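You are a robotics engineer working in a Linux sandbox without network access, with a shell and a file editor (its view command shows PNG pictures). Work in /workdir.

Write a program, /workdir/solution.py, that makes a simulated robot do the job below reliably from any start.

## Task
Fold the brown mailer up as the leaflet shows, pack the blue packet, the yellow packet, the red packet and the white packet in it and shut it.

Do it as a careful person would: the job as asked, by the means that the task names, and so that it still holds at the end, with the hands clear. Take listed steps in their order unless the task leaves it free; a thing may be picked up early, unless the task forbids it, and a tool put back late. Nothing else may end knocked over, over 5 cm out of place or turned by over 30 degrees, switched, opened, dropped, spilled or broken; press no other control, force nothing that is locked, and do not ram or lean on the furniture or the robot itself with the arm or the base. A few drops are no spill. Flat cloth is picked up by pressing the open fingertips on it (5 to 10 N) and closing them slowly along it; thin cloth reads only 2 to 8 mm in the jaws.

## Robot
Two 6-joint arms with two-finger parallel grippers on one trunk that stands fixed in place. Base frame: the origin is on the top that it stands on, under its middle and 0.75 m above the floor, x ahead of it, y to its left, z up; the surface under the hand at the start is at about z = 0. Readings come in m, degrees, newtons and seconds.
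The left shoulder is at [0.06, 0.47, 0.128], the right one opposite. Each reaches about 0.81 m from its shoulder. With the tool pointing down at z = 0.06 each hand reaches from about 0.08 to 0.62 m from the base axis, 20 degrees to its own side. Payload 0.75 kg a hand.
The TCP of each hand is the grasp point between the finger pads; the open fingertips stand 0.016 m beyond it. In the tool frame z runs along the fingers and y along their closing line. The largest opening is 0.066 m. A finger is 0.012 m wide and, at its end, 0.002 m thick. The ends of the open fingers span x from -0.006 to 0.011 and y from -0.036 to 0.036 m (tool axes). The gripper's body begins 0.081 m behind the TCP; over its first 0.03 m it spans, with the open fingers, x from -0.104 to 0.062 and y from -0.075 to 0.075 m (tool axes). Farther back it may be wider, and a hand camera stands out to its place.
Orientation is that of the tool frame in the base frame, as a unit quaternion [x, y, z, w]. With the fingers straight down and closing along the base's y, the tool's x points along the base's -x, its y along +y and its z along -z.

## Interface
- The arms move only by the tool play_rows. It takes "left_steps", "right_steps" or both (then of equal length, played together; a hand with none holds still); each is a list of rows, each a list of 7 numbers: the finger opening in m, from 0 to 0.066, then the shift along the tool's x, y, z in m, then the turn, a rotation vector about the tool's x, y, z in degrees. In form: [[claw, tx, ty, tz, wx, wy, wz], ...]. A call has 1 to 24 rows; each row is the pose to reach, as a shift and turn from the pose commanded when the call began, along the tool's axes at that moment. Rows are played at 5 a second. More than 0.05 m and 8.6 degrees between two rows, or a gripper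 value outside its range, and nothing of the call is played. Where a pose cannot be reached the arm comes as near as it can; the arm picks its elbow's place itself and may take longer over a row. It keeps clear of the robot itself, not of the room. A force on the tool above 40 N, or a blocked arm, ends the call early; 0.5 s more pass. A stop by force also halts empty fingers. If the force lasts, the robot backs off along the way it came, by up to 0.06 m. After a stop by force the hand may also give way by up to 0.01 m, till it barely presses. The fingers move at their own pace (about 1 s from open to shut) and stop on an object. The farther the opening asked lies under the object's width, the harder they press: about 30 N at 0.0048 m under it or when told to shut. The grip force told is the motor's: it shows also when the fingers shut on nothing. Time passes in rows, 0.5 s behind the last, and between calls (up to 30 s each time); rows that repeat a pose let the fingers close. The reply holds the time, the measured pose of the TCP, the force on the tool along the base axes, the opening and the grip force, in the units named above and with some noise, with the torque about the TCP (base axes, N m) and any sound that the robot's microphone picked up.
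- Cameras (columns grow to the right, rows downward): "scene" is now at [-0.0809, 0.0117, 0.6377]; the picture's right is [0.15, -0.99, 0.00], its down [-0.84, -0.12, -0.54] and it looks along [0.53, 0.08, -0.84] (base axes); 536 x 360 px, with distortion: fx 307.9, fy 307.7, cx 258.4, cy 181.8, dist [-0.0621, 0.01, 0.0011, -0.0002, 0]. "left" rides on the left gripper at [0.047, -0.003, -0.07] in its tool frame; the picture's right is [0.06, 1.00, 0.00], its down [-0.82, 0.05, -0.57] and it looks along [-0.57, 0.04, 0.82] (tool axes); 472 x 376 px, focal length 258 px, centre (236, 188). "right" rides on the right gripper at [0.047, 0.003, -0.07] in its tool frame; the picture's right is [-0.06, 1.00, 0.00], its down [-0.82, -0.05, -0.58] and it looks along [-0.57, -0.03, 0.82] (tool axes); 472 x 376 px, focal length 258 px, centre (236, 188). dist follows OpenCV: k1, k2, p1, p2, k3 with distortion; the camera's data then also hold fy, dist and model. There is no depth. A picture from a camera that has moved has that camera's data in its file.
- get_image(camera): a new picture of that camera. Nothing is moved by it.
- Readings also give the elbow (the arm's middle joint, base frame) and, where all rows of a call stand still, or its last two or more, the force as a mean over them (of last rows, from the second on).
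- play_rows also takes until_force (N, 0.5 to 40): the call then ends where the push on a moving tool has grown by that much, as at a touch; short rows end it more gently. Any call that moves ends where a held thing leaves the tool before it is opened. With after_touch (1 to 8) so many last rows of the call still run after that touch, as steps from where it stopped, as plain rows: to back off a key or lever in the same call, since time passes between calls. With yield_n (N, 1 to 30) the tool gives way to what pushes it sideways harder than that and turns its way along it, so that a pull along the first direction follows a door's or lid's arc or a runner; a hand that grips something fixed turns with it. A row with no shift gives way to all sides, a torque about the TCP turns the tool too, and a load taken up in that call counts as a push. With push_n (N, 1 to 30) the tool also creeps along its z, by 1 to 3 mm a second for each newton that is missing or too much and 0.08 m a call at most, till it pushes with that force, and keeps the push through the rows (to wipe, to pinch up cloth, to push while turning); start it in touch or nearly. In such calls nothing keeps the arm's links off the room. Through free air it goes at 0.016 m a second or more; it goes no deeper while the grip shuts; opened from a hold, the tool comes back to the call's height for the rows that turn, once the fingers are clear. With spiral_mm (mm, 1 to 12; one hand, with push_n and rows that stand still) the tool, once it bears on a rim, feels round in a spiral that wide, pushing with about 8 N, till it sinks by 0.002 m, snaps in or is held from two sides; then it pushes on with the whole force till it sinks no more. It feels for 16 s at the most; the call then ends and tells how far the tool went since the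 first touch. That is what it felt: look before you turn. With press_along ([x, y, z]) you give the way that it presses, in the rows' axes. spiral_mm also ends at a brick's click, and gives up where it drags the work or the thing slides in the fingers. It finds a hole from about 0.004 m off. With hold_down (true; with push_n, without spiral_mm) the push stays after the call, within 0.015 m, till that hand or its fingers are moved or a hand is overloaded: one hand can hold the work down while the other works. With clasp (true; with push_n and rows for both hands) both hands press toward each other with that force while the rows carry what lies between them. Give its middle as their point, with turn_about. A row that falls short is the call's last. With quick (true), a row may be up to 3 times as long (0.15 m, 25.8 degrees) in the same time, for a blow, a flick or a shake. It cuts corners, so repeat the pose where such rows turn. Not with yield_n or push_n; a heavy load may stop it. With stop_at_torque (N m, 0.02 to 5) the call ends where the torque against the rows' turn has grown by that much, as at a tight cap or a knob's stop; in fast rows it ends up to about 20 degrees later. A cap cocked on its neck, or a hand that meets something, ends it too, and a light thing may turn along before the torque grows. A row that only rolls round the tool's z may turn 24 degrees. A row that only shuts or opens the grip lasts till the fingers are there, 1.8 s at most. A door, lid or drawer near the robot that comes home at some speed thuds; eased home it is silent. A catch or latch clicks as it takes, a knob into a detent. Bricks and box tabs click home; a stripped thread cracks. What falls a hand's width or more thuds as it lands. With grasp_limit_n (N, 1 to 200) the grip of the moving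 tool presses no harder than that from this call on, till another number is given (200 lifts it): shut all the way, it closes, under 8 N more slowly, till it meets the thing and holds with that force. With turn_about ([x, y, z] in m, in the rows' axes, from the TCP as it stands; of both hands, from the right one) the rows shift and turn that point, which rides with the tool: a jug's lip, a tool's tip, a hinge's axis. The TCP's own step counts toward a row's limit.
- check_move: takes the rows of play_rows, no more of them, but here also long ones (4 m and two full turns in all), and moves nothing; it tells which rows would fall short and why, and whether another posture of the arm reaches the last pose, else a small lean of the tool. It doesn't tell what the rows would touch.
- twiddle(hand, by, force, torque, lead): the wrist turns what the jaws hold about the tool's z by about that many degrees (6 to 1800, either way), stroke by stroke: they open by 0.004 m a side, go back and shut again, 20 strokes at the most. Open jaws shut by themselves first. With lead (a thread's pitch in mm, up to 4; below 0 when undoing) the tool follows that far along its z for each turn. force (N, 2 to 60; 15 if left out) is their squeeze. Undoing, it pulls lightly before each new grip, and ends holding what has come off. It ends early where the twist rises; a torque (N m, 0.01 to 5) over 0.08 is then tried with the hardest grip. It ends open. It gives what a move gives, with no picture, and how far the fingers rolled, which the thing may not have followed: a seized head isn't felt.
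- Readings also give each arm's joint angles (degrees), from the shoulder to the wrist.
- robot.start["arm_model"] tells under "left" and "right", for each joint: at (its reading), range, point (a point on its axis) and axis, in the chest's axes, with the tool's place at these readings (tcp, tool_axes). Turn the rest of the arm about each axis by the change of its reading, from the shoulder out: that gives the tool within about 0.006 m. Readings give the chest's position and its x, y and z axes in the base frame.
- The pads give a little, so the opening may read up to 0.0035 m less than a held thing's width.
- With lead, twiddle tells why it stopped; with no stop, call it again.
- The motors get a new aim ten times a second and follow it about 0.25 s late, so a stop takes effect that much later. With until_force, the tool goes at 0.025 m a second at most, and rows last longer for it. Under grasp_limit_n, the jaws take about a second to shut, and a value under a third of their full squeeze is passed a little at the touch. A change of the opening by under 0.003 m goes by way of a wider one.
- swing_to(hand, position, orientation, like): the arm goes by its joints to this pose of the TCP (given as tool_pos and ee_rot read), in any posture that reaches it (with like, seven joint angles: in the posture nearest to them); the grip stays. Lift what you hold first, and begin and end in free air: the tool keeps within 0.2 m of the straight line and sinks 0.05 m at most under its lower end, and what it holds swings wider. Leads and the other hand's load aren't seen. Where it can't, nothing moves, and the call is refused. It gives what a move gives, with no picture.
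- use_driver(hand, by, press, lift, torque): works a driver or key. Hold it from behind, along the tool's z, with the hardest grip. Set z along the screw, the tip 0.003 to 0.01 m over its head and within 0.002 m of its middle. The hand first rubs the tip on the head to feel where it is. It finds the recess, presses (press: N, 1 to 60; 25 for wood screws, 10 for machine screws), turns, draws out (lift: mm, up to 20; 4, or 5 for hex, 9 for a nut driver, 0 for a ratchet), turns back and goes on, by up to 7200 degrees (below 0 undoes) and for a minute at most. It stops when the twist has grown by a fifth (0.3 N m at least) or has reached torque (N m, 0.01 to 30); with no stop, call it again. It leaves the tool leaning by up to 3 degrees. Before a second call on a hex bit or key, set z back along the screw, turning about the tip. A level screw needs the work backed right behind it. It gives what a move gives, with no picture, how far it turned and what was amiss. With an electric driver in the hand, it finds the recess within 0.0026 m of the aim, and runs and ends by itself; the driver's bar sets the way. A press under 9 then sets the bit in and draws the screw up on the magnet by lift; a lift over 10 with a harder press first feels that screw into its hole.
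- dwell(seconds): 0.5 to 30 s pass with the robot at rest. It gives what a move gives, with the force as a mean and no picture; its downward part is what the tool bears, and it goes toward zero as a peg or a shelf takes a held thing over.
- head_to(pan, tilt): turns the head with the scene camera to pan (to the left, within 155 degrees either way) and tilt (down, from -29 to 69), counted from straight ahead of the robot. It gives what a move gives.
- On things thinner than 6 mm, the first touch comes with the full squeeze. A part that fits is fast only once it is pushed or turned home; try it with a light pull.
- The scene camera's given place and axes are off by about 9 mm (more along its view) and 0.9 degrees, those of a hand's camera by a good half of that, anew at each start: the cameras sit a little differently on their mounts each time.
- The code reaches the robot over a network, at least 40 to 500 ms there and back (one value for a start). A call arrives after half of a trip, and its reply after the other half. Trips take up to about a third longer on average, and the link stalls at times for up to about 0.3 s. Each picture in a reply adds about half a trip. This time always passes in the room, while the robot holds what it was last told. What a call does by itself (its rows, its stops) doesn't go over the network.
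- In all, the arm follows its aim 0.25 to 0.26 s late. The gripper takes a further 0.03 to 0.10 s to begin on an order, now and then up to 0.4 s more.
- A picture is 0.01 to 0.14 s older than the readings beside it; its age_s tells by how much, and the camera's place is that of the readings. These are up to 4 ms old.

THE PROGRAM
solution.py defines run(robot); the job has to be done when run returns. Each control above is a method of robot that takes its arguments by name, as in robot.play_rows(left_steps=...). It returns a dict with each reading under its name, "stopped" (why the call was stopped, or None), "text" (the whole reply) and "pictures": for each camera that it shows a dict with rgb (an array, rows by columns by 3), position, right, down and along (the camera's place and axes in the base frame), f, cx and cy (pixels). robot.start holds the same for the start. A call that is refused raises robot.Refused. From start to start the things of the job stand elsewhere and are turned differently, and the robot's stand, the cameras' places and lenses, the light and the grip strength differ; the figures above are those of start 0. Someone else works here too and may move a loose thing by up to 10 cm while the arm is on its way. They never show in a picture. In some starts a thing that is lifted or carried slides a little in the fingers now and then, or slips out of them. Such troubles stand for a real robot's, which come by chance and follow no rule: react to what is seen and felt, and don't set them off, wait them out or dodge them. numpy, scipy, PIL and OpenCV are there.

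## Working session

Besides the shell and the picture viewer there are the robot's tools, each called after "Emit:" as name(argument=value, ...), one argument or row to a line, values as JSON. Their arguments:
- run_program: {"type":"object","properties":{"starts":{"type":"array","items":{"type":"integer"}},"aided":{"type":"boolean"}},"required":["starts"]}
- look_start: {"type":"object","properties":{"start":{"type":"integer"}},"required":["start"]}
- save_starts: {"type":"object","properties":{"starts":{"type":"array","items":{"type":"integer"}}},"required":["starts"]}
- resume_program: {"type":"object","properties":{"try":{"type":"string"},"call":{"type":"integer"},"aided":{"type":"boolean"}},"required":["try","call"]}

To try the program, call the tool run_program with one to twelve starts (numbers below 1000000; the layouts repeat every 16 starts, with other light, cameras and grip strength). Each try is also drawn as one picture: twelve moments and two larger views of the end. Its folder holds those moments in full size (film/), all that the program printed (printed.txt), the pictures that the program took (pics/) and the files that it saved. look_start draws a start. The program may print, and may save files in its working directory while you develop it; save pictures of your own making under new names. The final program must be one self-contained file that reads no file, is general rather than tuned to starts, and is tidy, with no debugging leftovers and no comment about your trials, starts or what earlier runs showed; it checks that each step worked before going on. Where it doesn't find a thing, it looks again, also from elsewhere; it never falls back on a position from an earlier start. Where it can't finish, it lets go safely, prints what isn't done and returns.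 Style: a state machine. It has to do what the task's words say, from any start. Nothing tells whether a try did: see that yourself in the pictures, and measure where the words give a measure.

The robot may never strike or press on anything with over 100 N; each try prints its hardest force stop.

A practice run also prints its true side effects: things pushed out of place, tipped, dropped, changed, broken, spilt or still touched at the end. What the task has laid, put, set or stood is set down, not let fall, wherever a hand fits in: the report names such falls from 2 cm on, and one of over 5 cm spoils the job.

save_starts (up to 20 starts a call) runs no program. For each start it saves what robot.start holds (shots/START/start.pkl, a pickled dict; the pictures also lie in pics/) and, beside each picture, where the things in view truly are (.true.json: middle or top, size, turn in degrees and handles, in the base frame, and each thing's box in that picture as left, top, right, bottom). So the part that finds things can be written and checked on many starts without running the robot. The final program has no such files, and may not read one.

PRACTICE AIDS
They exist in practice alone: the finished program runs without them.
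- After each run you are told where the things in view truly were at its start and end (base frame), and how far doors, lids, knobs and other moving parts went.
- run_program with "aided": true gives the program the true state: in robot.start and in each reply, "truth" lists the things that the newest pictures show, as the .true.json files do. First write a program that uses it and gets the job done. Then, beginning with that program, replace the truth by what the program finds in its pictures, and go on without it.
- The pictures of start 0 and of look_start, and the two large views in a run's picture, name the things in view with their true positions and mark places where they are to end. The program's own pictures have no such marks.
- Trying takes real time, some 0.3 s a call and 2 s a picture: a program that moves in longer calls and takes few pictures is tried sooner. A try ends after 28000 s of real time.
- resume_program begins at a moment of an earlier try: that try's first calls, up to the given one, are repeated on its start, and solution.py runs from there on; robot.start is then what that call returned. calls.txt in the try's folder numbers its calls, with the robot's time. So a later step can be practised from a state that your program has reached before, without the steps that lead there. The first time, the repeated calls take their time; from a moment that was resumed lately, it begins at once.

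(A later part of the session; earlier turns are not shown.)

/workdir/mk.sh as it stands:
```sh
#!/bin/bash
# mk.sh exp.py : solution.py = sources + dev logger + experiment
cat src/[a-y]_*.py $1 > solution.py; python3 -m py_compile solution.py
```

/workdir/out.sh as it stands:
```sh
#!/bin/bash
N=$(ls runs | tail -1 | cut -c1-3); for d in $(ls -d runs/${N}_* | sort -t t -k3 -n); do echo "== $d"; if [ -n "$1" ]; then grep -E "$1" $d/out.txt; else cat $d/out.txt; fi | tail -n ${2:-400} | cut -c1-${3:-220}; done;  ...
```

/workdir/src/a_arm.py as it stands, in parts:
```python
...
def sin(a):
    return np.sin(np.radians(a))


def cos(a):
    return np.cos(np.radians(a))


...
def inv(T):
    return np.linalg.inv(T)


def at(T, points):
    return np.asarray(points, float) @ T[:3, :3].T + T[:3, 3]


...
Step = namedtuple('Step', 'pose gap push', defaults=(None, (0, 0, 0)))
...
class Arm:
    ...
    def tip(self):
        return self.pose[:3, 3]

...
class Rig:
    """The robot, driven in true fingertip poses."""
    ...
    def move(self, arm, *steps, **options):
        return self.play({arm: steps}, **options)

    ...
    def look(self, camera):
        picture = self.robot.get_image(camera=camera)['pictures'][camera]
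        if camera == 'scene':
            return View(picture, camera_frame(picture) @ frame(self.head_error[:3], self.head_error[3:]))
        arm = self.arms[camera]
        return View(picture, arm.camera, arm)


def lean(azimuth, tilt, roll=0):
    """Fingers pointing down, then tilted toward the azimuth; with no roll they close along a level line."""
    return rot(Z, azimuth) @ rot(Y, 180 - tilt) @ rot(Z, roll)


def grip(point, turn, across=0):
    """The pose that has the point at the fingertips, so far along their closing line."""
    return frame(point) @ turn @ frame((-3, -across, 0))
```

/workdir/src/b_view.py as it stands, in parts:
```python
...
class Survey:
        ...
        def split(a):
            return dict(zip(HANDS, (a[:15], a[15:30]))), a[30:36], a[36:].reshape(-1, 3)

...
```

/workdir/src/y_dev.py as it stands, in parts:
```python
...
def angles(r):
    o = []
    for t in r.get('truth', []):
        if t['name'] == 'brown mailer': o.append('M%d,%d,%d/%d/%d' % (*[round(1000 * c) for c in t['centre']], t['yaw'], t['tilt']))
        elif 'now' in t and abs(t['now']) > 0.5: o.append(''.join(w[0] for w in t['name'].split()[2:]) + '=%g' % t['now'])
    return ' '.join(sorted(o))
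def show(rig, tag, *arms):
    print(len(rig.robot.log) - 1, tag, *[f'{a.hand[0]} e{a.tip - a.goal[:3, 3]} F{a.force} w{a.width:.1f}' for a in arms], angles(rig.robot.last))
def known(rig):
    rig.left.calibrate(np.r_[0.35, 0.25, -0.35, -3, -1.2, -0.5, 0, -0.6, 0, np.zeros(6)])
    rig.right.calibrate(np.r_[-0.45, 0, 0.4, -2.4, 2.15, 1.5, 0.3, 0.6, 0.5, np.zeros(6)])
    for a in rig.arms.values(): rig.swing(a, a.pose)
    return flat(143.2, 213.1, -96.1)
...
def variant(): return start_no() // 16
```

Emit:
run_program(
  starts=[0,16,32],
  aided=true,
)

```text
start 0: the program ran to its end; ended at 122 s after 35 calls; force stops 0; side effects: sample box lid is still touched; picture: runs/011_start0/film.png
truly, at the start (base frame, m): brown mailer middle [0.141, 0.218, 0.002], turned -96.0 degrees; blue packet middle [0.536, 0.188, 0.008], turned -158.0 degrees; brown mailer inside top [0.145, 0.217, 0.003], turned -96.0 degrees; yellow packet middle [0.277, -0.032, 0.008], turned -87.0 degrees; red packet middle [0.482, 0.345, 0.008], turned 49.0 degrees; white packet middle [0.112, -0.126, 0.008], turned -33.0 degrees; leaflet middle [0.494, -0.56, 0.133], turned -90.0 degrees; large grey hook middle [0.301, -0.376, 0.005], turned -10.0 degrees; brown mailer left back ear middle [0.251, 0.342, 0.002], turned to 0.0 degrees (shut 90.0, open 0.0); brown mailer left lid wing middle [0.348, 0.319, 0.002], turned to 0.0 degrees (shut 90.0, open 0.0); brown mailer left wall top middle [0.158, 0.392, 0.002], turned to 0.0 degrees (shut 90.0, open 0.0); brown mailer left outer wall middle [0.155, 0.357, 0.002], turned to 0.0 degrees (shut 90.0, open 0.0); brown mailer left inner wall middle [0.162, 0.426, 0.002], turned to 0.0 degrees (shut 90.0, open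 0.0); white neck cover middle [0.275, -0.26, 0.007], turned -78.0 degrees; brown mailer back wall middle [0.239, 0.208, 0.002], turned to -0.0 degrees (shut 90.0, open 0.0); brown mailer lid middle [0.335, 0.199, 0.002], turned to -0.0 degrees (shut 90.0, open 0.0)
truly, at the end (base frame, m): brown mailer middle [0.142, 0.219, 0.002], turned -96.0 degrees; blue packet middle [0.536, 0.188, 0.008], turned -158.0 degrees; brown mailer inside top [0.146, 0.218, 0.003], turned -96.0 degrees; yellow packet middle [0.277, -0.032, 0.008], turned -87.0 degrees; red packet middle [0.482, 0.345, 0.008], turned 49.0 degrees; white packet middle [0.112, -0.126, 0.008], turned -33.0 degrees; brown mailer left lid wing middle [0.349, 0.319, 0.002], turned to 0.0 degrees (shut 90.0, open 0.0); brown mailer right lid wing middle [0.325, 0.079, 0.002], turned to 0.7 degrees (shut 90.0, open 0.0); brown mailer right back ear middle [0.225, 0.075, 0.002], turned to 0.5 degrees (shut 90.0, open 0.0); brown mailer lid middle [0.336, 0.199, 0.002], turned to 0.1 degrees (shut 90.0, open 0.0); brown mailer back wall middle [0.24, 0.209, 0.002], turned to -0.1 degrees (shut 90.0, open 0.0); brown mailer left back ear middle [0.252, 0.343, 0.002], turned to -0.0 degrees (shut 90.0, open 0.0); brown mailer tuck flap middle [0.428, 0.19, 0.002], turned to 0.1 degrees (shut 90.0, open 0.0); brown mailer right outer wall middle [0.128, 0.079, 0.002], turned to 0.0 degrees (shut 90.0, open 0.0); brown mailer right wall top middle [0.125, 0.044, 0.002], turned to -0.0 degrees (shut 90.0, open 0.0); brown mailer right inner wall middle [0.121, 0.01, 0.002], turned to -0.0 degrees (shut 90.0, open 0.0)
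truly, parts that move: brown mailer left back ear turns from 90 (shut) to 0 (open) degrees: 0 at the start, 0 to 0 on the way, -0 at the end; brown mailer left lid wing turns from 90 (shut) to 0 (open) degrees: 0 at the start, 0 to 4.8 on the way, 0 at the end; brown mailer left wall top turns from 90 (shut) to 0 (open) degrees: 0 at the start, 0 to 0 on the way, 0 at the end; brown mailer left outer wall turns from 90 (shut) to 0 (open) degrees: 0 at the start, 0 to 0 on the way, 0 at the end; brown mailer left inner wall turns from 90 (shut) to 0 (open) degrees: 0 at the start, 0 to 0 on the way, 0 at the end; brown mailer back wall turns from 90 (shut) to 0 (open) degrees: -0 at the start, -0.1 to -0 on the way, -0.1 at the end; brown mailer lid turns from 90 (shut) to 0 (open) degrees: -0 at the start, -0 to 0.1 on the way, 0.1 at the end; brown mailer right lid wing turns from 90 (shut) to 0 (open) degrees: 0 at the start, 0 to 0.7 on the way, 0.7 at the end

start 16: the program ran to its end; ended at 125 s after 35 calls; force stops 0; side effects: sample box lid is still touched; picture: runs/011_start16/film.png
truly, at the start (base frame, m): brown mailer middle [0.141, 0.218, 0.002], turned -96.0 degrees; blue packet middle [0.536, 0.188, 0.008], turned -158.0 degrees; brown mailer inside top [0.145, 0.217, 0.003], turned -96.0 degrees; yellow packet middle [0.277, -0.032, 0.008], turned -87.0 degrees; red packet middle [0.482, 0.345, 0.008], turned 49.0 degrees; white packet middle [0.112, -0.126, 0.008], turned -33.0 degrees; leaflet middle [0.494, -0.56, 0.133], turned -90.0 degrees; large grey hook middle [0.301, -0.376, 0.005], turned -10.0 degrees; teal dryer arm middle [0.475, 0.548, 0.008], turned -173.0 degrees; brown mailer left lid wing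 middle [0.348, 0.319, 0.002], turned to 0.0 degrees (shut 90.0, open 0.0); brown mailer left back ear middle [0.251, 0.342, 0.002], turned to 0.0 degrees (shut 90.0, open 0.0); white neck cover middle [0.275, -0.26, 0.007], turned -78.0 degrees; brown mailer left inner wall middle [0.162, 0.426, 0.002], turned to 0.0 degrees (shut 90.0, open 0.0); black grip pad middle [0.195, -0.305, 0.004], turned -105.0 degrees; brown mailer left wall top middle [0.158, 0.392, 0.002], turned to 0.0 degrees (shut 90.0, open 0.0); white hanger frame middle [0.157, -0.56, 0.01], turned -90.0 degrees
truly, at the end (base frame, m): brown mailer middle [0.142, 0.218, 0.002], turned -96.0 degrees; blue packet middle [0.536, 0.188, 0.008], turned -158.0 degrees; brown mailer inside top [0.146, 0.217, 0.003], turned -96.0 degrees; yellow packet middle [0.277, -0.032, 0.008], turned -87.0 degrees; red packet middle [0.482, 0.345, 0.008], turned 49.0 degrees; white packet middle [0.112, -0.126, 0.008], turned -33.0 degrees; brown mailer left lid wing middle [0.348, 0.319, 0.002], turned to 0.0 degrees (shut 90.0, open 0.0); brown mailer right lid wing middle [0.325, 0.079, 0.002], turned to 0.6 degrees (shut 90.0, open 0.0); brown mailer right back ear middle [0.225, 0.074, 0.002], turned to 0.3 degrees (shut 90.0, open 0.0); brown mailer lid middle [0.335, 0.199, 0.002], turned to 0.1 degrees (shut 90.0, open 0.0); brown mailer back wall middle [0.239, 0.208, 0.002], turned to -0.1 degrees (shut 90.0, open 0.0); brown mailer left back ear middle [0.251, 0.342, 0.002], turned to -0.0 degrees (shut 90.0, open 0.0); brown mailer tuck flap middle [0.427, 0.19, 0.002], turned to 0.1 degrees (shut 90.0, open 0.0); brown mailer right outer wall middle [0.128, 0.078, 0.002], turned to 0.0 degrees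 (shut 90.0, open 0.0); brown mailer right wall top middle [0.125, 0.044, 0.002], turned to -0.0 degrees (shut 90.0, open 0.0); brown mailer right inner wall middle [0.121, 0.009, 0.002], turned to 0.0 degrees (shut 90.0, open 0.0)
truly, parts that move: brown mailer left lid wing turns from 90 (shut) to 0 (open) degrees: 0 at the start, 0 to 3.2 on the way, 0 at the end; brown mailer left back ear turns from 90 (shut) to 0 (open) degrees: 0 at the start, 0 to 0 on the way, -0 at the end; brown mailer left inner wall turns from 90 (shut) to 0 (open) degrees: 0 at the start, 0 to 0 on the way, 0 at the end; brown mailer left wall top turns from 90 (shut) to 0 (open) degrees: 0 at the start, 0 to 0 on the way, 0 at the end; brown mailer right lid wing turns from 90 (shut) to 0 (open) degrees: 0 at the start, 0 to 0.6 on the way, 0.6 at the end; brown mailer right back ear turns from 90 (shut) to 0 (open) degrees: 0 at the start, 0 to 0.3 on the way, 0.3 at the end; brown mailer lid turns from 90 (shut) to 0 (open) degrees: -0 at the start, -0 to 0.1 on the way, 0.1 at the end; brown mailer back wall turns from 90 (shut) to 0 (open) degrees: -0 at the start, -0.1 to -0 on the way, -0.1 at the end

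start 32: the program ran to its end; ended at 128 s after 35 calls; force stops 0; side effects: sample box lid is still touched; picture: runs/011_start32/film.png
truly, at the start (base frame, m): brown mailer middle [0.141, 0.218, 0.002], turned -96.0 degrees; blue packet middle [0.536, 0.188, 0.008], turned -158.0 degrees; brown mailer inside top [0.145, 0.217, 0.003], turned -96.0 degrees; yellow packet middle [0.277, -0.032, 0.008], turned -87.0 degrees; red packet middle [0.482, 0.345, 0.008], turned 49.0 degrees; white packet middle [0.112, -0.126, 0.008], turned -33.0 degrees; leaflet middle [0.494, -0.56, 0.133], turned -90.0 degrees; large grey hook middle [0.301, -0.376, 0.005], turned -10.0 degrees; brown mailer left lid wing middle [0.348, 0.319, 0.002], turned to 0.0 degrees (shut 90.0, open 0.0); brown mailer left back ear middle [0.251, 0.342, 0.002], turned to 0.0 degrees (shut 90.0, open 0.0); white neck cover middle [0.275, -0.26, 0.007], turned -78.0 degrees; teal dryer arm middle [0.475, 0.548, 0.008], turned -173.0 degrees; black grip pad middle [0.195, -0.305, 0.004], turned -105.0 degrees; brown mailer lid middle [0.335, 0.199, 0.002], turned to -0.0 degrees (shut 90.0, open 0.0); white hanger frame middle [0.157, -0.56, 0.01], turned -90.0 degrees; brown mailer left inner wall middle [0.162, 0.426, 0.002], turned to 0.0 degrees (shut 90.0, open 0.0)
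truly, at the end (base frame, m): brown mailer middle [0.142, 0.218, 0.002], turned -96.0 degrees; blue packet middle [0.536, 0.188, 0.008], turned -158.0 degrees; brown mailer inside top [0.146, 0.217, 0.003], turned -96.0 degrees; yellow packet middle [0.277, -0.032, 0.008], turned -87.0 degrees; red packet middle [0.482, 0.345, 0.008], turned 49.0 degrees; white packet middle [0.112, -0.126, 0.008], turned -33.0 degrees; brown mailer left lid wing middle [0.348, 0.318, 0.002], turned to 0.0 degrees (shut 90.0, open 0.0); brown mailer right lid wing middle [0.325, 0.078, 0.002], turned to 0.6 degrees (shut 90.0, open 0.0); brown mailer right back ear middle [0.225, 0.074, 0.002], turned to 0.3 degrees (shut 90.0, open 0.0); brown mailer lid middle [0.335, 0.199, 0.002], turned to 0.1 degrees (shut 90.0, open 0.0); brown mailer back wall middle [0.239, 0.208, 0.002], turned to -0.1 degrees (shut 90.0, open 0.0); brown mailer left back ear middle [0.251, 0.342, 0.002], turned to -0.0 degrees (shut 90.0, open 0.0); brown mailer tuck flap middle [0.427, 0.189, 0.002], turned to 0.1 degrees (shut 90.0, open 0.0); brown mailer right outer wall middle [0.128, 0.078, 0.002], turned to 0.0 degrees (shut 90.0, open 0.0); brown mailer right wall top middle [0.124, 0.044, 0.002], turned to -0.0 degrees (shut 90.0, open 0.0); brown mailer right inner wall middle [0.121, 0.009, 0.002], turned to -0.0 degrees (shut 90.0, open 0.0)
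truly, parts that move: brown mailer left lid wing turns from 90 (shut) to 0 (open) degrees: 0 at the start, 0 to 0 on the way, 0 at the end; brown mailer left back ear turns from 90 (shut) to 0 (open) degrees: 0 at the start, 0 to 0 on the way, -0 at the end; brown mailer lid turns from 90 (shut) to 0 (open) degrees: -0 at the start, -0 to 0.1 on the way, 0.1 at the end; brown mailer left inner wall turns from 90 (shut) to 0 (open) degrees: 0 at the start, 0 to 0 on the way, 0 at the end; brown mailer right lid wing turns from 90 (shut) to 0 (open) degrees: 0 at the start, 0 to 0.6 on the way, 0.6 at the end; brown mailer right back ear turns from 90 (shut) to 0 (open) degrees: 0 at the start, 0 to 0.3 on the way, 0.3 at the end; brown mailer back wall turns from 90 (shut) to 0 (open) degrees: -0 at the start, -0.1 to -0 on the way, -0.1 at the end; brown mailer tuck flap turns from 90 (shut) to 0 (open) degrees: -0 at the start, -0 to 0.1 on the way, 0.1 at the end
```

```bash
cd /workdir; ./out.sh
```

```text
== runs/011_start0
0 5 6
4 hold r e[-2.9 -0.1  4.6] F[ -3.4 -10.3  26.2] w0.0 M142,218,2/-96/0
5 above l e[-0.  -0.2  0.8] F[ 1.5 -1.   4.6] w65.9 M142,218,2/-96/0
6 z1 l e[-1.   0.3 -0.3] F[ 2.2 -0.7  4.3] w65.9 M142,218,2/-96/0
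7 z-1 l e[-0.9  0.5  0.4] F[ 0.2  0.4 11.8] w65.9 M142,218,2/-96/0
8 z-3 l e[-0.7  0.6  2.3] F[-0.7  1.4 18.8] w65.9 M142,218,2/-96/0
9 push l e[-0.1 -0.4  1.4] F[-10.1  11.7   5.6] w65.9 M142,218,2/-96/0 rlw=0.6
10 a0 l e[-0.2 -0.9  0.2] F[ 3.4  4.1 -6.9] w65.9 M142,218,2/-96/0 llw=0.9 rlw=0.6
11 a4 l e[-0.  -1.  -0.1] F[ 1.8  7.  -8.6] w65.9 M142,218,2/-96/0 llw=4.8 rlw=0.6
12 a15 l e[-3.9 -8.5  0.1] F[ 0.8  0.  -7.1] w65.9 M142,218,2/-96/0 rlw=0.6
13 a30 l e[-4.5 -8.4 -0.4] F[ 0.7  0.4 -6.5] w65.9 M142,218,2/-96/0 rlw=0.6
14 a40 l e[-5.1 -8.2 -1.7] F[-0.1  0.3 -7.2] w65.9 M142,218,2/-96/0 rlw=0.6
15 a50 l e[-5.  -5.8 -2.1] F[-0.1 -0.5 -6.9] w65.9 M142,218,2/-96/0 rlw=0.6
17 off M142,218,2/-96/0 rlw=0.6
18 under l e[-0.1  1.9 -2.2] F[-8.9  3.5  0.6] w65.9 M142,218,2/-96/0 rlw=0.6
19 to70 l e[0.5 0.8 0.3] F[-3.3  2.4 -4.6] w65.9 M142,218,2/-96/0 rlw=0.6
20 back M142,218,2/-96/0 rlw=0.6
21 dwell M142,218,2/-96/0 rlw=0.6
22 to90 l e[ 0.7  0.8 -0.9] F[-7.7  5.9 -1.4] w65.9 M142,218,2/-96/0 rlw=0.6
23 back M142,218,2/-96/0 rlw=0.6
24 dwell M142,218,2/-96/0 rlw=0.6
25 to120 l e[ 0.6  0.5 -1.7] F[-7.2  6.7  2. ] w65.9 M142,218,2/-96/0 rlw=0.6
26 back M142,218,2/-96/0 rlw=0.6
27 dwell M142,218,2/-96/0 rlw=0.6
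28 to150 l e[-0.1 -0.  -1. ] F[-6.4  4.8  1.6] w65.9 M142,218,2/-96/0 rlw=0.6
29 back M142,218,2/-96/0 rlw=0.6
30 dwell M142,218,2/-96/0 rlw=0.7
31 to170 l e[ 0.1  1.1 -1.1] F[ 2.  -1.   4.4] w65.9 M142,218,2/-96/0 rlw=0.7
32 back M142,218,2/-96/0 rlw=0.7
33 dwell M142,218,2/-96/0 rlw=0.7
34 dwell M142,219,2/-96/0 rlw=0.7
== runs/011_start16
1 20 6
4 hold r e[-2.8  2.8  4.3] F[ 1.7  3.  28.1] w0.0 M142,218,2/-96/0
5 above l e[-0.7 -0.2 -0.1] F[1.6 0.7 4.4] w66.0 M142,218,2/-96/0
6 z1 l e[-1.2 -0.7 -0.5] F[ 1.9 -1.1  5.5] w66.0 M142,218,2/-96/0
7 z-1 l e[-1.  -0.5  1.4] F[-0.6  2.1 12.2] w65.7 M142,218,2/-96/0
8 z-3 l e[-0.8 -0.4  3.4] F[-2.5  3.1 17.1] w65.5 M142,218,2/-96/0 rlw=0.6
9 push l e[0.7 2.3 2.3] F[-5.9  8.1  1.7] w66.0 M142,218,2/-96/0 rlw=0.6
10 a0 l e[-0.1 -0.7  0.9] F[ 0.1  5.2 -7.7] w66.0 M142,218,2/-96/0 llw=0.8 rlw=0.6
11 a4 l e[-0.1 -0.8 -0.6] F[ 0.9  5.4 -7.9] w66.0 M142,218,2/-96/0 llw=3.2 rlw=0.6
12 a15 l e[ -5.3 -10.1  -0.1] F[ 0.5 -0.3 -6.9] w66.0 M142,218,2/-96/0 rlw=0.6
13 a30 l e[-4.9 -8.3 -0.5] F[ 0.6 -0.6 -7.4] w66.0 M142,218,2/-96/0 rlw=0.6
14 a40 l e[-4.7 -7.  -1.6] F[ 0.5  0.3 -8.6] w66.0 M142,218,2/-96/0 rlw=0.6
15 a50 l e[-4.6 -5.8 -2. ] F[ 0.2  0.2 -6.9] w66.0 M142,218,2/-96/0 rlw=0.6
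17 off M142,218,2/-96/0 rlw=0.6
18 under l e[-0.9  0.4 -1.5] F[-7.8  2.3  2.8] w66.0 M142,218,2/-96/0 rlw=0.6
19 to70 l e[ 0.  -0.3  0.5] F[-0.5 -0.9 -6.7] w66.0 M142,218,2/-96/0 rlw=0.6
20 back M142,218,2/-96/0 rlw=0.6
21 dwell M142,218,2/-96/0 rlw=0.6
22 to90 l e[-0.   0.7 -0.9] F[-7.   3.5  1.4] w66.0 M142,218,2/-96/0 rlw=0.6
23 back M142,218,2/-96/0 rlw=0.6
24 dwell M142,218,2/-96/0 rlw=0.6
25 to120 l e[ 0.3 -0.1 -1. ] F[-7.9  4.9  1.7] w66.0 M142,218,2/-96/0 rlw=0.6
26 back M142,218,2/-96/0 rlw=0.6
27 dwell M142,218,2/-96/0 rlw=0.6
28 to150 l e[-0.1 -0.5 -0.8] F[-6.1  3.8  2.5] w66.0 M142,218,2/-96/0 rlw=0.6
29 back M142,218,2/-96/0 rlw=0.6
30 dwell M142,218,2/-96/0 rlw=0.6
31 to170 l e[-0.1  0.3 -1.2] F[ 1.5 -0.6  4.8] w66.0 M142,218,2/-96/0 rlw=0.6
32 back M142,218,2/-96/0 rlw=0.6
33 dwell M142,218,2/-96/0 rlw=0.6
34 dwell M142,218,2/-96/0 rlw=0.6
== runs/011_start32
2 40 6
4 hold r e[-2.2  1.5  4.4] F[-1.1 -2.4 25.2] w0.0 M141,218,2/-96/0
5 above l e[ 0.9  0.5 -0.3] F[2.5 1.1 4.5] w66.0 M141,218,2/-96/0
6 z1 l e[-0.5  0.2  0.1] F[0.5 2.1 9.1] w65.8 M141,218,2/-96/0
7 z-1 l e[-0.2  0.4  1.9] F[-2.   3.8 14.3] w65.3 M141,218,2/-96/0
8 z-3 l e[0.  0.6 3.8] F[-4.4  4.7 19.3] w64.7 M141,218,2/-96/0
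9 push l e[ 0.6 -0.3  3.1] F[ 6.8  7.2 -0.3] w66.0 M142,218,2/-96/0
10 a0 l e[-0.9 -0.5  1.1] F[ 5.1  5.1 -6.8] w66.0 M142,218,2/-96/0
11 a4 l e[-3.5 -5.8  1. ] F[-0.9  0.7 -6.9] w66.0 M142,218,2/-96/0
12 a15 l e[ -5.5 -10.4  -0.2] F[-1.1  0.5 -7.9] w66.0 M142,218,2/-96/0
13 a30 l e[-5.6 -8.3 -0.9] F[ 0.1  0.  -7.6] w66.0 M142,218,2/-96/0
14 a40 l e[-4.9 -7.  -1.4] F[-0.7 -0.2 -7.9] w66.0 M142,218,2/-96/0
15 a50 l e[-4.8 -5.4 -2.2] F[ 1.9 -0.1 -7.1] w66.0 M142,218,2/-96/0
17 off M142,218,2/-96/0
18 under l e[ 0.1 -1.   1.3] F[ 8.2  0.8 -3. ] w66.0 M142,218,2/-96/0
19 to70 l e[ 0.  -0.2  0.6] F[ 1.3  0.3 -5.9] w66.0 M142,218,2/-96/0
20 back M142,218,2/-96/0
21 dwell M142,218,2/-96/0
22 to90 l e[-0.2 -0.2 -0.3] F[ 1.7  1.  -5.5] w66.0 M142,218,2/-96/0
23 back M142,218,2/-96/0
24 dwell M142,218,2/-96/0
25 to120 l e[-0.3 -0.3 -0.9] F[-7.7  3.8  1.6] w66.0 M142,218,2/-96/0
26 back M142,218,2/-96/0
27 dwell M142,218,2/-96/0
28 to150 l e[-0.7  0.4 -0.8] F[ 2.8 -0.6  4.7] w66.0 M142,218,2/-96/0
29 back M142,218,2/-96/0
30 dwell M142,218,2/-96/0 rlw=0.6
31 to170 l e[-0.5 -0.7 -1.1] F[2.8 1.1 4.4] w66.0 M142,218,2/-96/0 rlw=0.6
32 back M142,218,2/-96/0 rlw=0.6
33 dwell M142,218,2/-96/0 rlw=0.6
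34 dwell M142,218,2/-96/0 rlw=0.6
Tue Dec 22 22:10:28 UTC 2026
```

```bash
cd /workdir; cat > ex/e2.py <<'E'
def ang(robot, name): return [t['now'] for t in robot.last['truth'] if t['name'].endswith(name)][0]
def main(robot):
    rig = Rig(robot); B = known(rig); L, R = rig.left, rig.right; k = variant()
    H = lean(70, 40)
    rig.move(R, grip((300, -300, 200), lean(35, 20)), Step(grip(at(B, (85, 205, 80)), H), 0), speed=200)
    rig.move(R, Step(grip(at(B, (85, 205, 5)), H), 0), Step(None, 0, (0, 0, -18))); show(rig, 'hold', R)
    u = B[:3, 0]; edge = -152
    for tilt in [(-5, 30), (5, 45), (15, 58)][k]:
        G = lean(-96.1, tilt, -90)
        P = lambda x, z: grip(at(B, (x, 211, z)), G, 33)
        rig.move(L, P(edge - 8, 40), P(edge - 8, 5), P(edge - 8, -1.5)); z0 = L.tip[2]
        for pre in (5, 10, 15):
            for h in (-1.5, 0.3, 1.3):
                rig.move(L, P(edge - 6, 6), P(edge - 6, z0 + h), P(edge - 2, z0 + h), Step(P(edge, z0 + h), None, pre * u), speed=40)
                c = at(inv(B), at(L.pose, (3, 33, 0))); a0 = ang(robot, 'left lid wing')
                rig.move(L, Step(P(edge + 1, z0 + 10), None, pre * (u - .17 * Z)), speed=40)
                d = at(inv(B), at(L.pose, (3, 33, 0))); a1 = ang(robot, 'left lid wing'); F = L.force
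                robot.dwell(seconds=2); a2 = ang(robot, 'left lid wing')
                print(f'tilt {tilt} pre {pre} h {h}: touch u{c[0]:.1f} z{c[2]-z0:.1f} a{a0} | up u{d[0]:.1f} z{d[2]-z0:.1f} a{a1} -> {a2} F{F}', angles(robot.last).split()[0])
                if a1 > 5: edge = (edge + c[0] - .5) / 2
                rig.move(L, P(edge - 6, 14))
E
./mk.sh ex/e2.py
```

```text
(no output)
```

Emit:
run_program(
  starts=[0,16,32],
  aided=true,
)

```text
start 0: the program ran to its end; ended at 122 s after 78 calls; force stops 0; side effects: sample box lid is still touched; picture: runs/012_start0/film.png
truly, at the start (base frame, m): brown mailer middle [0.141, 0.218, 0.002], turned -96.0 degrees; blue packet middle [0.536, 0.188, 0.008], turned -158.0 degrees; brown mailer inside top [0.145, 0.217, 0.003], turned -96.0 degrees; yellow packet middle [0.277, -0.032, 0.008], turned -87.0 degrees; red packet middle [0.482, 0.345, 0.008], turned 49.0 degrees; white packet middle [0.112, -0.126, 0.008], turned -33.0 degrees; leaflet middle [0.494, -0.56, 0.133], turned -90.0 degrees; large grey hook middle [0.301, -0.376, 0.005], turned -10.0 degrees; brown mailer left back ear middle [0.251, 0.342, 0.002], turned to 0.0 degrees (shut 90.0, open 0.0); brown mailer left lid wing middle [0.348, 0.319, 0.002], turned to 0.0 degrees (shut 90.0, open 0.0); brown mailer left wall top middle [0.158, 0.392, 0.002], turned to 0.0 degrees (shut 90.0, open 0.0); brown mailer left outer wall middle [0.155, 0.357, 0.002], turned to 0.0 degrees (shut 90.0, open 0.0); brown mailer left inner wall middle [0.162, 0.426, 0.002], turned to 0.0 degrees (shut 90.0, open 0.0); white neck cover middle [0.275, -0.26, 0.007], turned -78.0 degrees; brown mailer back wall middle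 [0.239, 0.208, 0.002], turned to -0.0 degrees (shut 90.0, open 0.0); brown mailer lid middle [0.335, 0.199, 0.002], turned to -0.0 degrees (shut 90.0, open 0.0)
truly, at the end (base frame, m): brown mailer middle [0.142, 0.218, 0.002], turned -96.0 degrees; blue packet middle [0.536, 0.188, 0.008], turned -158.0 degrees; brown mailer inside top [0.146, 0.218, 0.003], turned -96.0 degrees; yellow packet middle [0.277, -0.032, 0.008], turned -87.0 degrees; red packet middle [0.482, 0.345, 0.008], turned 49.0 degrees; white packet middle [0.112, -0.126, 0.008], turned -33.0 degrees; brown mailer right lid wing middle [0.325, 0.079, 0.002], turned to 0.5 degrees (shut 90.0, open 0.0); brown mailer left lid wing middle [0.348, 0.319, 0.002], turned to 0.3 degrees (shut 90.0, open 0.0); brown mailer lid middle [0.335, 0.199, 0.001], turned to 0.0 degrees (shut 90.0, open 0.0); brown mailer right back ear middle [0.225, 0.075, 0.002], turned to 0.2 degrees (shut 90.0, open 0.0); brown mailer left back ear middle [0.251, 0.343, 0.002], turned to 0.1 degrees (shut 90.0, open 0.0); brown mailer tuck flap middle [0.428, 0.19, 0.002], turned to 0.2 degrees (shut 90.0, open 0.0); brown mailer back wall middle [0.239, 0.209, 0.002], turned to -0.1 degrees (shut 90.0, open 0.0); brown mailer right outer wall middle [0.128, 0.079, 0.002], turned to 0.0 degrees (shut 90.0, open 0.0); brown mailer left outer wall middle [0.155, 0.357, 0.002], turned to -0.0 degrees (shut 90.0, open 0.0); brown mailer right wall top middle [0.125, 0.044, 0.002], turned to -0.0 degrees (shut 90.0, open 0.0)
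truly, parts that move: brown mailer left back ear turns from 90 (shut) to 0 (open) degrees: 0 at the start, 0 to 0.1 on the way, 0.1 at the end; brown mailer left lid wing turns from 90 (shut) to 0 (open) degrees: 0 at the start, 0 to 0.4 on the way, 0.3 at the end; brown mailer left wall top turns from 90 (shut) to 0 (open) degrees: 0 at the start, 0 to 0 on the way, -0 at the end; brown mailer left outer wall turns from 90 (shut) to 0 (open) degrees: 0 at the start, 0 to 0 on the way, -0 at the end; brown mailer left inner wall turns from 90 (shut) to 0 (open) degrees: 0 at the start, 0 to 0 on the way, 0 at the end; brown mailer back wall turns from 90 (shut) to 0 (open) degrees: -0 at the start, -0.1 to -0 on the way, -0.1 at the end; brown mailer lid turns from 90 (shut) to 0 (open) degrees: -0 at the start, -0 to 0.1 on the way, 0 at the end; brown mailer right lid wing turns from 90 (shut) to 0 (open) degrees: 0 at the start, 0 to 0.5 on the way, 0.5 at the end

start 16: the program ran to its end; ended at 132 s after 78 calls; force stops 0; side effects: sample box lid is still touched; picture: runs/012_start16/film.png
truly, at the start (base frame, m): brown mailer middle [0.141, 0.218, 0.002], turned -96.0 degrees; blue packet middle [0.536, 0.188, 0.008], turned -158.0 degrees; brown mailer inside top [0.145, 0.217, 0.003], turned -96.0 degrees; yellow packet middle [0.277, -0.032, 0.008], turned -87.0 degrees; red packet middle [0.482, 0.345, 0.008], turned 49.0 degrees; white packet middle [0.112, -0.126, 0.008], turned -33.0 degrees; leaflet middle [0.494, -0.56, 0.133], turned -90.0 degrees; large grey hook middle [0.301, -0.376, 0.005], turned -10.0 degrees; teal dryer arm middle [0.475, 0.548, 0.008], turned -173.0 degrees; brown mailer left lid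 wing middle [0.348, 0.319, 0.002], turned to 0.0 degrees (shut 90.0, open 0.0); brown mailer left back ear middle [0.251, 0.342, 0.002], turned to 0.0 degrees (shut 90.0, open 0.0); white neck cover middle [0.275, -0.26, 0.007], turned -78.0 degrees; brown mailer left inner wall middle [0.162, 0.426, 0.002], turned to 0.0 degrees (shut 90.0, open 0.0); black grip pad middle [0.195, -0.305, 0.004], turned -105.0 degrees; brown mailer left wall top middle [0.158, 0.392, 0.002], turned to 0.0 degrees (shut 90.0, open 0.0); white hanger frame middle [0.157, -0.56, 0.01], turned -90.0 degrees
truly, at the end (base frame, m): brown mailer middle [0.142, 0.218, 0.002], turned -96.0 degrees; blue packet middle [0.536, 0.188, 0.008], turned -158.0 degrees; brown mailer inside top [0.146, 0.217, 0.003], turned -96.0 degrees; yellow packet middle [0.277, -0.032, 0.008], turned -87.0 degrees; red packet middle [0.482, 0.345, 0.008], turned 49.0 degrees; white packet middle [0.112, -0.126, 0.008], turned -33.0 degrees; brown mailer right lid wing middle [0.325, 0.078, 0.002], turned to 0.4 degrees (shut 90.0, open 0.0); brown mailer left lid wing middle [0.349, 0.318, 0.002], turned to -0.0 degrees (shut 90.0, open 0.0); brown mailer lid middle [0.335, 0.198, 0.001], turned to 0.0 degrees (shut 90.0, open 0.0); brown mailer right back ear middle [0.225, 0.074, 0.002], turned to 0.2 degrees (shut 90.0, open 0.0); brown mailer left back ear middle [0.252, 0.342, 0.002], turned to -0.0 degrees (shut 90.0, open 0.0); brown mailer tuck flap middle [0.428, 0.189, 0.002], turned to 0.2 degrees (shut 90.0, open 0.0); brown mailer back wall middle [0.24, 0.208, 0.002], turned to -0.1 degrees (shut 90.0, open 0.0); brown mailer right outer wall middle [0.128, 0.078, 0.002], turned to 0.0 degrees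 (shut 90.0, open 0.0); brown mailer left outer wall middle [0.156, 0.357, 0.002], turned to -0.1 degrees (shut 90.0, open 0.0); brown mailer right wall top middle [0.124, 0.044, 0.002], turned to -0.0 degrees (shut 90.0, open 0.0)
truly, parts that move: brown mailer left lid wing turns from 90 (shut) to 0 (open) degrees: 0 at the start, 0 to 13.9 on the way, -0 at the end; brown mailer left back ear turns from 90 (shut) to 0 (open) degrees: 0 at the start, 0 to 0 on the way, -0 at the end; brown mailer left inner wall turns from 90 (shut) to 0 (open) degrees: 0 at the start, 0 to 0 on the way, 0 at the end; brown mailer left wall top turns from 90 (shut) to 0 (open) degrees: 0 at the start, 0 to 0 on the way, -0 at the end; brown mailer right lid wing turns from 90 (shut) to 0 (open) degrees: 0 at the start, 0 to 0.4 on the way, 0.4 at the end; brown mailer lid turns from 90 (shut) to 0 (open) degrees: -0 at the start, -0 to -0 on the way, 0 at the end; brown mailer right back ear turns from 90 (shut) to 0 (open) degrees: 0 at the start, 0 to 0.2 on the way, 0.2 at the end; brown mailer tuck flap turns from 90 (shut) to 0 (open) degrees: -0 at the start, -0 to 0.2 on the way, 0.2 at the end

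start 32: the program ran to its end; ended at 140 s after 78 calls; force stops 0; side effects: sample box lid is still touched; picture: runs/012_start32/film.png
truly, at the start (base frame, m): brown mailer middle [0.141, 0.218, 0.002], turned -96.0 degrees; blue packet middle [0.536, 0.188, 0.008], turned -158.0 degrees; brown mailer inside top [0.145, 0.217, 0.003], turned -96.0 degrees; yellow packet middle [0.277, -0.032, 0.008], turned -87.0 degrees; red packet middle [0.482, 0.345, 0.008], turned 49.0 degrees; white packet middle [0.112, -0.126, 0.008], turned -33.0 degrees; leaflet middle [0.494, -0.56, 0.133], turned -90.0 degrees; large grey hook middle [0.301, -0.376, 0.005], turned -10.0 degrees; brown mailer left lid wing middle [0.348, 0.319, 0.002], turned to 0.0 degrees (shut 90.0, open 0.0); brown mailer left back ear middle [0.251, 0.342, 0.002], turned to 0.0 degrees (shut 90.0, open 0.0); white neck cover middle [0.275, -0.26, 0.007], turned -78.0 degrees; teal dryer arm middle [0.475, 0.548, 0.008], turned -173.0 degrees; black grip pad middle [0.195, -0.305, 0.004], turned -105.0 degrees; brown mailer lid middle [0.335, 0.199, 0.002], turned to -0.0 degrees (shut 90.0, open 0.0); white hanger frame middle [0.157, -0.56, 0.01], turned -90.0 degrees; brown mailer left inner wall middle [0.162, 0.426, 0.002], turned to 0.0 degrees (shut 90.0, open 0.0)
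truly, at the end (base frame, m): brown mailer middle [0.141, 0.218, 0.002], turned -96.0 degrees; blue packet middle [0.536, 0.188, 0.008], turned -158.0 degrees; brown mailer inside top [0.145, 0.217, 0.003], turned -96.0 degrees; yellow packet middle [0.277, -0.032, 0.008], turned -87.0 degrees; red packet middle [0.482, 0.345, 0.008], turned 49.0 degrees; white packet middle [0.112, -0.126, 0.008], turned -33.0 degrees; brown mailer right lid wing middle [0.325, 0.078, 0.002], turned to 0.4 degrees (shut 90.0, open 0.0); brown mailer left lid wing middle [0.348, 0.318, 0.002], turned to 0.0 degrees (shut 90.0, open 0.0); brown mailer lid middle [0.335, 0.199, 0.001], turned to 0.0 degrees (shut 90.0, open 0.0); brown mailer right back ear middle [0.225, 0.074, 0.002], turned to 0.2 degrees (shut 90.0, open 0.0); brown mailer left back ear middle [0.251, 0.342, 0.002], turned to -0.0 degrees (shut 90.0, open 0.0); brown mailer tuck flap middle [0.427, 0.19, 0.002], turned to 0.2 degrees (shut 90.0, open 0.0); brown mailer back wall middle [0.239, 0.208, 0.002], turned to -0.1 degrees (shut 90.0, open 0.0); brown mailer right outer wall middle [0.128, 0.078, 0.002], turned to 0.0 degrees (shut 90.0, open 0.0); brown mailer left outer wall middle [0.155, 0.357, 0.002], turned to -0.1 degrees (shut 90.0, open 0.0); brown mailer left wall top middle [0.159, 0.392, 0.002], turned to -0.0 degrees (shut 90.0, open 0.0)
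truly, parts that move: brown mailer left lid wing turns from 90 (shut) to 0 (open) degrees: 0 at the start, 0 to 0 on the way, 0 at the end; brown mailer left back ear turns from 90 (shut) to 0 (open) degrees: 0 at the start, 0 to 0 on the way, -0 at the end; brown mailer lid turns from 90 (shut) to 0 (open) degrees: -0 at the start, -0 to -0 on the way, 0 at the end; brown mailer left inner wall turns from 90 (shut) to 0 (open) degrees: 0 at the start, 0 to 0 on the way, 0 at the end; brown mailer right lid wing turns from 90 (shut) to 0 (open) degrees: 0 at the start, 0 to 0.4 on the way, 0.4 at the end; brown mailer right back ear turns from 90 (shut) to 0 (open) degrees: 0 at the start, 0 to 0.2 on the way, 0.2 at the end; brown mailer tuck flap turns from 90 (shut) to 0 (open) degrees: -0 at the start, -0 to 0.2 on the way, 0.2 at the end; brown mailer back wall turns from 90 (shut) to 0 (open) degrees: -0 at the start, -0.1 to -0 on the way, -0.1 at the end
```

```bash
cd /workdir; ./out.sh | sed 's/,2\/-96\/0//'
```

```text
== runs/012_start0
4 hold r e[-1.6 -0.4  2.5] F[-5.3 -9.6 24.1] w0.0 M142,218
tilt -5 pre 5 h -1.5: touch u-158.8 z3.6 a0.4 | up u-139.6 z9.2 a0.4 -> 0.4 F[ 0.2 -0.2 -7.9] M142,218
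tilt -5 pre 5 h 0.3: touch u-156.9 z3.6 a0.4 | up u-139.5 z11.5 a0.4 -> 0.4 F[ 0.   1.  -7.5] M142,218
tilt -5 pre 5 h 1.3: touch u-150.9 z3.5 a0.4 | up u-140.6 z10.6 a0.4 -> 0.4 F[ 0.4  0.9 -7.7] M142,218
tilt -5 pre 10 h -1.5: touch u-145.7 z2.6 a0.4 | up u-130.5 z9.8 a0.4 -> 0.4 F[ 0.4 -0.2 -7.2] M142,218
tilt -5 pre 10 h 0.3: touch u-144.0 z3.1 a0.4 | up u-130.2 z10.7 a0.4 -> 0.4 F[ 1.2  0.  -7.6] M142,218
tilt -5 pre 10 h 1.3: touch u-134.5 z2.3 a0.4 | up u-131.6 z9.5 a0.4 -> 0.4 F[ 0.5  0.2 -7.2] M142,218
tilt -5 pre 15 h -1.5: touch u-134.6 z2.4 a0.4 | up u-118.8 z10.1 a0.4 -> 0.4 F[ 1.2 -0.9 -6.9] M142,218
tilt -5 pre 15 h 0.3: touch u-124.6 z2.0 a0.4 | up u-119.0 z10.0 a0.4 -> 0.4 F[ 0.   0.7 -7.6] M142,218
tilt -5 pre 15 h 1.3: touch u-121.2 z1.9 a0.4 | up u-119.6 z8.6 a0.4 -> 0.4 F[ 0.   0.1 -7.4] M142,218
tilt 30 pre 5 h -1.5: touch u-143.9 z-0.6 a0.4 | up u-142.7 z10.7 a0.4 -> 0.4 F[ 0.5  0.1 -7.9] M142,218
tilt 30 pre 5 h 0.3: touch u-141.6 z1.3 a0.4 | up u-140.3 z10.0 a0.4 -> 0.4 F[ 0.9 -0.5 -8.1] M142,218
tilt 30 pre 5 h 1.3: touch u-142.5 z1.6 a0.4 | up u-141.1 z9.6 a0.4 -> 0.4 F[ 0.6 -0.3 -6.5] M142,218
tilt 30 pre 10 h -1.5: touch u-133.5 z0.7 a0.4 | up u-132.2 z10.9 a0.4 -> 0.4 F[-0.6 -0.6 -7.8] M142,218
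tilt 30 pre 10 h 0.3: touch u-133.2 z2.4 a0.4 | up u-132.2 z10.9 a0.4 -> 0.4 F[-0.4  0.1 -7.2] M142,218
tilt 30 pre 10 h 1.3: touch u-134.3 z3.3 a0.4 | up u-134.3 z11.3 a0.4 -> 0.4 F[ 0.4  0.6 -7.7] M142,218
tilt 30 pre 15 h -1.5: touch u-124.0 z1.0 a0.3 | up u-123.3 z10.7 a0.3 -> 0.3 F[ 0.8 -1.1 -7.9] M142,218
tilt 30 pre 15 h 0.3: touch u-124.6 z2.1 a0.3 | up u-123.9 z11.4 a0.3 -> 0.3 F[ 0.1 -0.1 -7.1] M142,218
tilt 30 pre 15 h 1.3: touch u-124.4 z3.5 a0.3 | up u-124.0 z10.5 a0.3 -> 0.3 F[ 0.7  0.8 -8.7] M142,218
== runs/012_start16
4 hold r e[-2.   2.3  2.3] F[-0.1  0.8 23.9] w0.0 M141,218
tilt 5 pre 5 h -1.5: touch u-151.2 z-2.6 a-0.0 | up u-142.3 z10.4 a-0.0 -> -0.0 F[ 0.3  0.4 -7.2] M142,218
tilt 5 pre 5 h 0.3: touch u-150.8 z-0.8 a0.1 | up u-141.5 z10.0 a0.1 -> 0.1 F[ 0.3 -0.1 -7.8] M142,218
tilt 5 pre 5 h 1.3: touch u-142.9 z0.1 a-0.0 | up u-140.7 z11.4 a-0.0 -> -0.0 F[ 3.5 -2.4 -5.1] M142,218
tilt 5 pre 10 h -1.5: touch u-151.1 z-2.5 a-0.0 | up u-149.9 z8.6 a12.1 -> 13.1 F[ 2.3  8.9 -8.7] M142,218
tilt 5 pre 10 h 0.3: touch u-151.0 z-0.8 a0.0 | up u-131.1 z10.3 a1.3 -> 1.3 F[ 0.4 -0.4 -8.4] M142,218
tilt 5 pre 10 h 1.3: touch u-150.7 z0.2 a1.3 | up u-130.3 z10.5 a0.7 -> 0.7 F[ 0.4  0.3 -7.6] M142,218
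tilt 5 pre 15 h -1.5: touch u-150.9 z-3.3 a0.4 | up u-149.8 z8.1 a12.5 -> 13.9 F[ 1.8 15.3 -7.7] M142,218
tilt 5 pre 15 h 0.3: touch u-150.7 z-2.0 a0.0 | up u-149.7 z8.4 a11.1 -> 11.9 F[ 1.4 16.3 -6.7] M142,218
tilt 5 pre 15 h 1.3: touch u-120.9 z2.1 a-0.0 | up u-121.2 z10.4 a-0.0 -> -0.0 F[ 0.8  0.4 -7.3] M142,218
tilt 45 pre 5 h -1.5: touch u-142.8 z0.1 a-0.0 | up u-140.6 z9.6 a-0.0 -> -0.0 F[ 0.2 -0.6 -8.1] M142,218
tilt 45 pre 5 h 0.3: touch u-142.2 z2.0 a-0.0 | up u-141.3 z10.0 a-0.0 -> -0.0 F[-0.6 -0.1 -7.8] M142,218
tilt 45 pre 5 h 1.3: touch u-142.9 z2.6 a-0.0 | up u-140.8 z9.6 a-0.0 -> -0.0 F[ 0.9 -0.4 -7.9] M142,218
tilt 45 pre 10 h -1.5: touch u-134.1 z0.5 a-0.0 | up u-132.5 z10.1 a-0.0 -> -0.0 F[-0.1  0.4 -8.2] M142,218
tilt 45 pre 10 h 0.3: touch u-134.1 z1.5 a-0.0 | up u-132.3 z9.5 a-0.0 -> -0.0 F[-0.7  0.  -7.9] M142,218
tilt 45 pre 10 h 1.3: touch u-134.4 z3.5 a-0.0 | up u-132.4 z9.9 a-0.0 -> -0.0 F[ 0.3  1.  -7.7] M142,218
tilt 45 pre 15 h -1.5: touch u-124.1 z1.1 a-0.0 | up u-124.1 z10.8 a-0.0 -> -0.0 F[-0.7  0.4 -8.4] M142,218
tilt 45 pre 15 h 0.3: touch u-125.5 z3.3 a-0.0 | up u-124.6 z10.5 a-0.0 -> -0.0 F[-0.6 -0.4 -7.4] M142,218
tilt 45 pre 15 h 1.3: touch u-124.7 z4.1 a-0.0 | up u-124.6 z10.6 a-0.0 -> -0.0 F[-1.1 -0.3 -7.9] M142,218
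== runs/012_start32
4 hold r e[-2.1  1.1  2.3] F[ 2.3  4.5 25.5] w0.0 M141,218
tilt 15 pre 5 h -1.5: touch u-144.1 z-1.5 a0.0 | up u-142.6 z10.0 a0.0 -> 0.0 F[-0.5  0.6 -7.7] M141,218
tilt 15 pre 5 h 0.3: touch u-143.5 z0.8 a0.0 | up u-141.8 z10.6 a0.0 -> 0.0 F[-0.3  0.2 -8.5] M141,218
tilt 15 pre 5 h 1.3: touch u-141.8 z1.1 a0.0 | up u-140.4 z10.3 a0.0 -> 0.0 F[ 0.7 -0.3 -7.3] M141,218
tilt 15 pre 10 h -1.5: touch u-133.2 z-2.1 a0.0 | up u-131.9 z11.3 a0.0 -> 0.0 F[ 0.6  0.5 -7.8] M141,218
tilt 15 pre 10 h 0.3: touch u-133.3 z1.0 a0.0 | up u-132.0 z10.2 a0.0 -> 0.0 F[-0.6 -0.2 -7.5] M141,218
tilt 15 pre 10 h 1.3: touch u-133.7 z1.4 a0.0 | up u-132.1 z10.7 a0.0 -> 0.0 F[ 0.1 -0.7 -8.5] M141,218
tilt 15 pre 15 h -1.5: touch u-124.2 z0.3 a0.0 | up u-122.5 z11.6 a0.0 -> 0.0 F[ 0.4  0.5 -7.4] M141,218
tilt 15 pre 15 h 0.3: touch u-123.6 z1.9 a0.0 | up u-122.2 z10.3 a0.0 -> 0.0 F[ 0.7 -0.4 -7.7] M141,218
tilt 15 pre 15 h 1.3: touch u-124.1 z2.0 a0.0 | up u-122.7 z10.7 a0.0 -> 0.0 F[ 0.2  0.6 -7.6] M141,218
tilt 58 pre 5 h -1.5: touch u-143.7 z-0.3 a0.0 | up u-142.4 z10.2 a0.0 -> 0.0 F[-0.4  0.1 -7.2] M141,218
tilt 58 pre 5 h 0.3: touch u-143.5 z1.1 a0.0 | up u-142.2 z10.5 a0.0 -> 0.0 F[-0.2 -0.7 -7.6] M141,218
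tilt 58 pre 5 h 1.3: touch u-143.8 z1.9 a0.0 | up u-142.6 z10.7 a0.0 -> 0.0 F[-1.1 -0.3 -7.6] M141,218
tilt 58 pre 10 h -1.5: touch u-134.2 z0.2 a0.0 | up u-133.9 z11.0 a0.0 -> 0.0 F[-0.7 -0.2 -7.1] M141,218
tilt 58 pre 10 h 0.3: touch u-134.4 z2.2 a0.0 | up u-133.9 z11.2 a0.0 -> 0.0 F[-0.5  0.1 -7.4] M141,218
tilt 58 pre 10 h 1.3: touch u-134.2 z2.5 a0.0 | up u-133.9 z10.6 a0.0 -> 0.0 F[ 0.1 -0.2 -7.3] M141,218
tilt 58 pre 15 h -1.5: touch u-126.2 z1.5 a0.0 | up u-125.0 z11.2 a0.0 -> 0.0 F[-0.2 -0.5 -7.5] M141,218
tilt 58 pre 15 h 0.3: touch u-127.3 z2.5 a0.0 | up u-125.5 z10.9 a0.0 -> 0.0 F[ 0.2  0.2 -7.5] M141,218
tilt 58 pre 15 h 1.3: touch u-126.1 z3.3 a0.0 | up u-125.1 z10.3 a0.0 -> 0.0 F[-0.6 -0.2 -7.8] M141,218
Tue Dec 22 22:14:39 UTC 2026
```

```bash
cd /workdir; cat >> src/y_dev.py <<'E'
def ang(robot, name): return ([t['now'] for t in robot.last.get('truth', []) if t['name'] == 'brown mailer ' + name] + [None])[0]
E
cat > ex/e2.py <<'E'
def main(robot):
    rig = Rig(robot); B = known(rig); L, R = rig.left, rig.right; k = variant()
    H = lean(70, 40)
    rig.move(R, grip((300, -300, 200), lean(35, 20)), Step(grip(at(B, (85, 205, 80)), H), 0), speed=200)
    rig.move(R, Step(grip(at(B, (85, 205, 5)), H), 0), Step(None, 0, (0, 0, -18))); show(rig, 'hold', R)
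    u = B[:3, 0]; edge = -151.5
    for tilt, roll, gap in [(1, -90, 30), (8, -90, 66), (15, -90, 66), (30, -90, 66), (45, -90, 66), (25, -90, 0), (15, 0, 0), (15, 180, 0)] * (k == 0):
        G = lean(-96.1, tilt, roll)
        P = lambda x, z: grip(at(B, (x, 211, z)), G, gap / 2)
        if gap == 30: continue
        tip = lambda: at(inv(B), at(L.pose, (3, gap / 2, 0)))
        rig.move(L, Step(P(edge - 12, 40), gap), P(edge - 12, 5), P(edge - 12, -1.5)); z0 = tip()[2]
        print(f'\ntilt {tilt} roll {roll} gap {gap} z0 {z0:.1f}', end='')
        for pre in (6, 10, 14):
            for h in (-1.5, 0.5):
                e = edge - (0 if gap else 5 if roll != -90 else 2)
                rig.move(L, P(e - 6, 6), P(e - 6, z0 + h), P(e - 2, z0 + h), Step(P(e, z0 + h), None, pre * u), speed=40)
                c = tip()
                rig.move(L, Step(P(e + 1, z0 + 10), None, pre * (u - .17 * Z)), speed=40)
                d = tip(); a1 = ang(robot, 'left lid wing')
                print(f' |{pre}: {c[0]-e:.1f},{c[2]-z0:.1f} ' + (f'OK{55*sin(a1)-(d[2]-z0):.1f}' if a1 > 4 else 'x'), end='')
                rig.move(L, P(e - 6, 14))
    if k == 0: return
    G = lean(-96.1, 8, -90); pre = 14
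    P = lambda x, z: grip(at(B, (x, 211, z)), G, 33)
    A = lambda a, r=54.5: P(-96.8 - r * cos(a) - 1.5 * sin(a), 1.5 + r * sin(a) - 1.5 * cos(a))
    rig.move(L, P(-157, 60), P(-157, 10), P(-157, -1.5))
    rig.move(L, Step(P(-152, -1.5), None, pre * u), speed=20); show(rig, 'push', L)
    for a in (10, 20, 30, 40, 50):
        rig.move(L, Step(A(a), None, pre * (u * cos(a) - Z * sin(a))), speed=30); show(rig, f'a{a}', L)
    rig.look('left')
    rig.move(L, A(50, 65)); show(rig, 'off')
    rig.move(L, P(-165, 40), P(-165, 3), P(-140, 3)); show(rig, 'under', L)
    for a in (70, 90, 120, 150, 170):
        rig.move(L, *[A(b, 40) for b in range(30, a + 1, 10)]); o = [ang(robot, 'left lid wing')]; F = L.force
        rig.move(L, *[A(b, 40) for b in range(a, 29, -10)]); o += [ang(robot, 'left lid wing')]
        robot.dwell(seconds=8); print(a, F, o, ang(robot, 'left lid wing'))
    robot.dwell(seconds=30); show(rig, 'dwell')
    rig.look('left')
E
./mk.sh ex/e2.py
```

```text
(no output)
```

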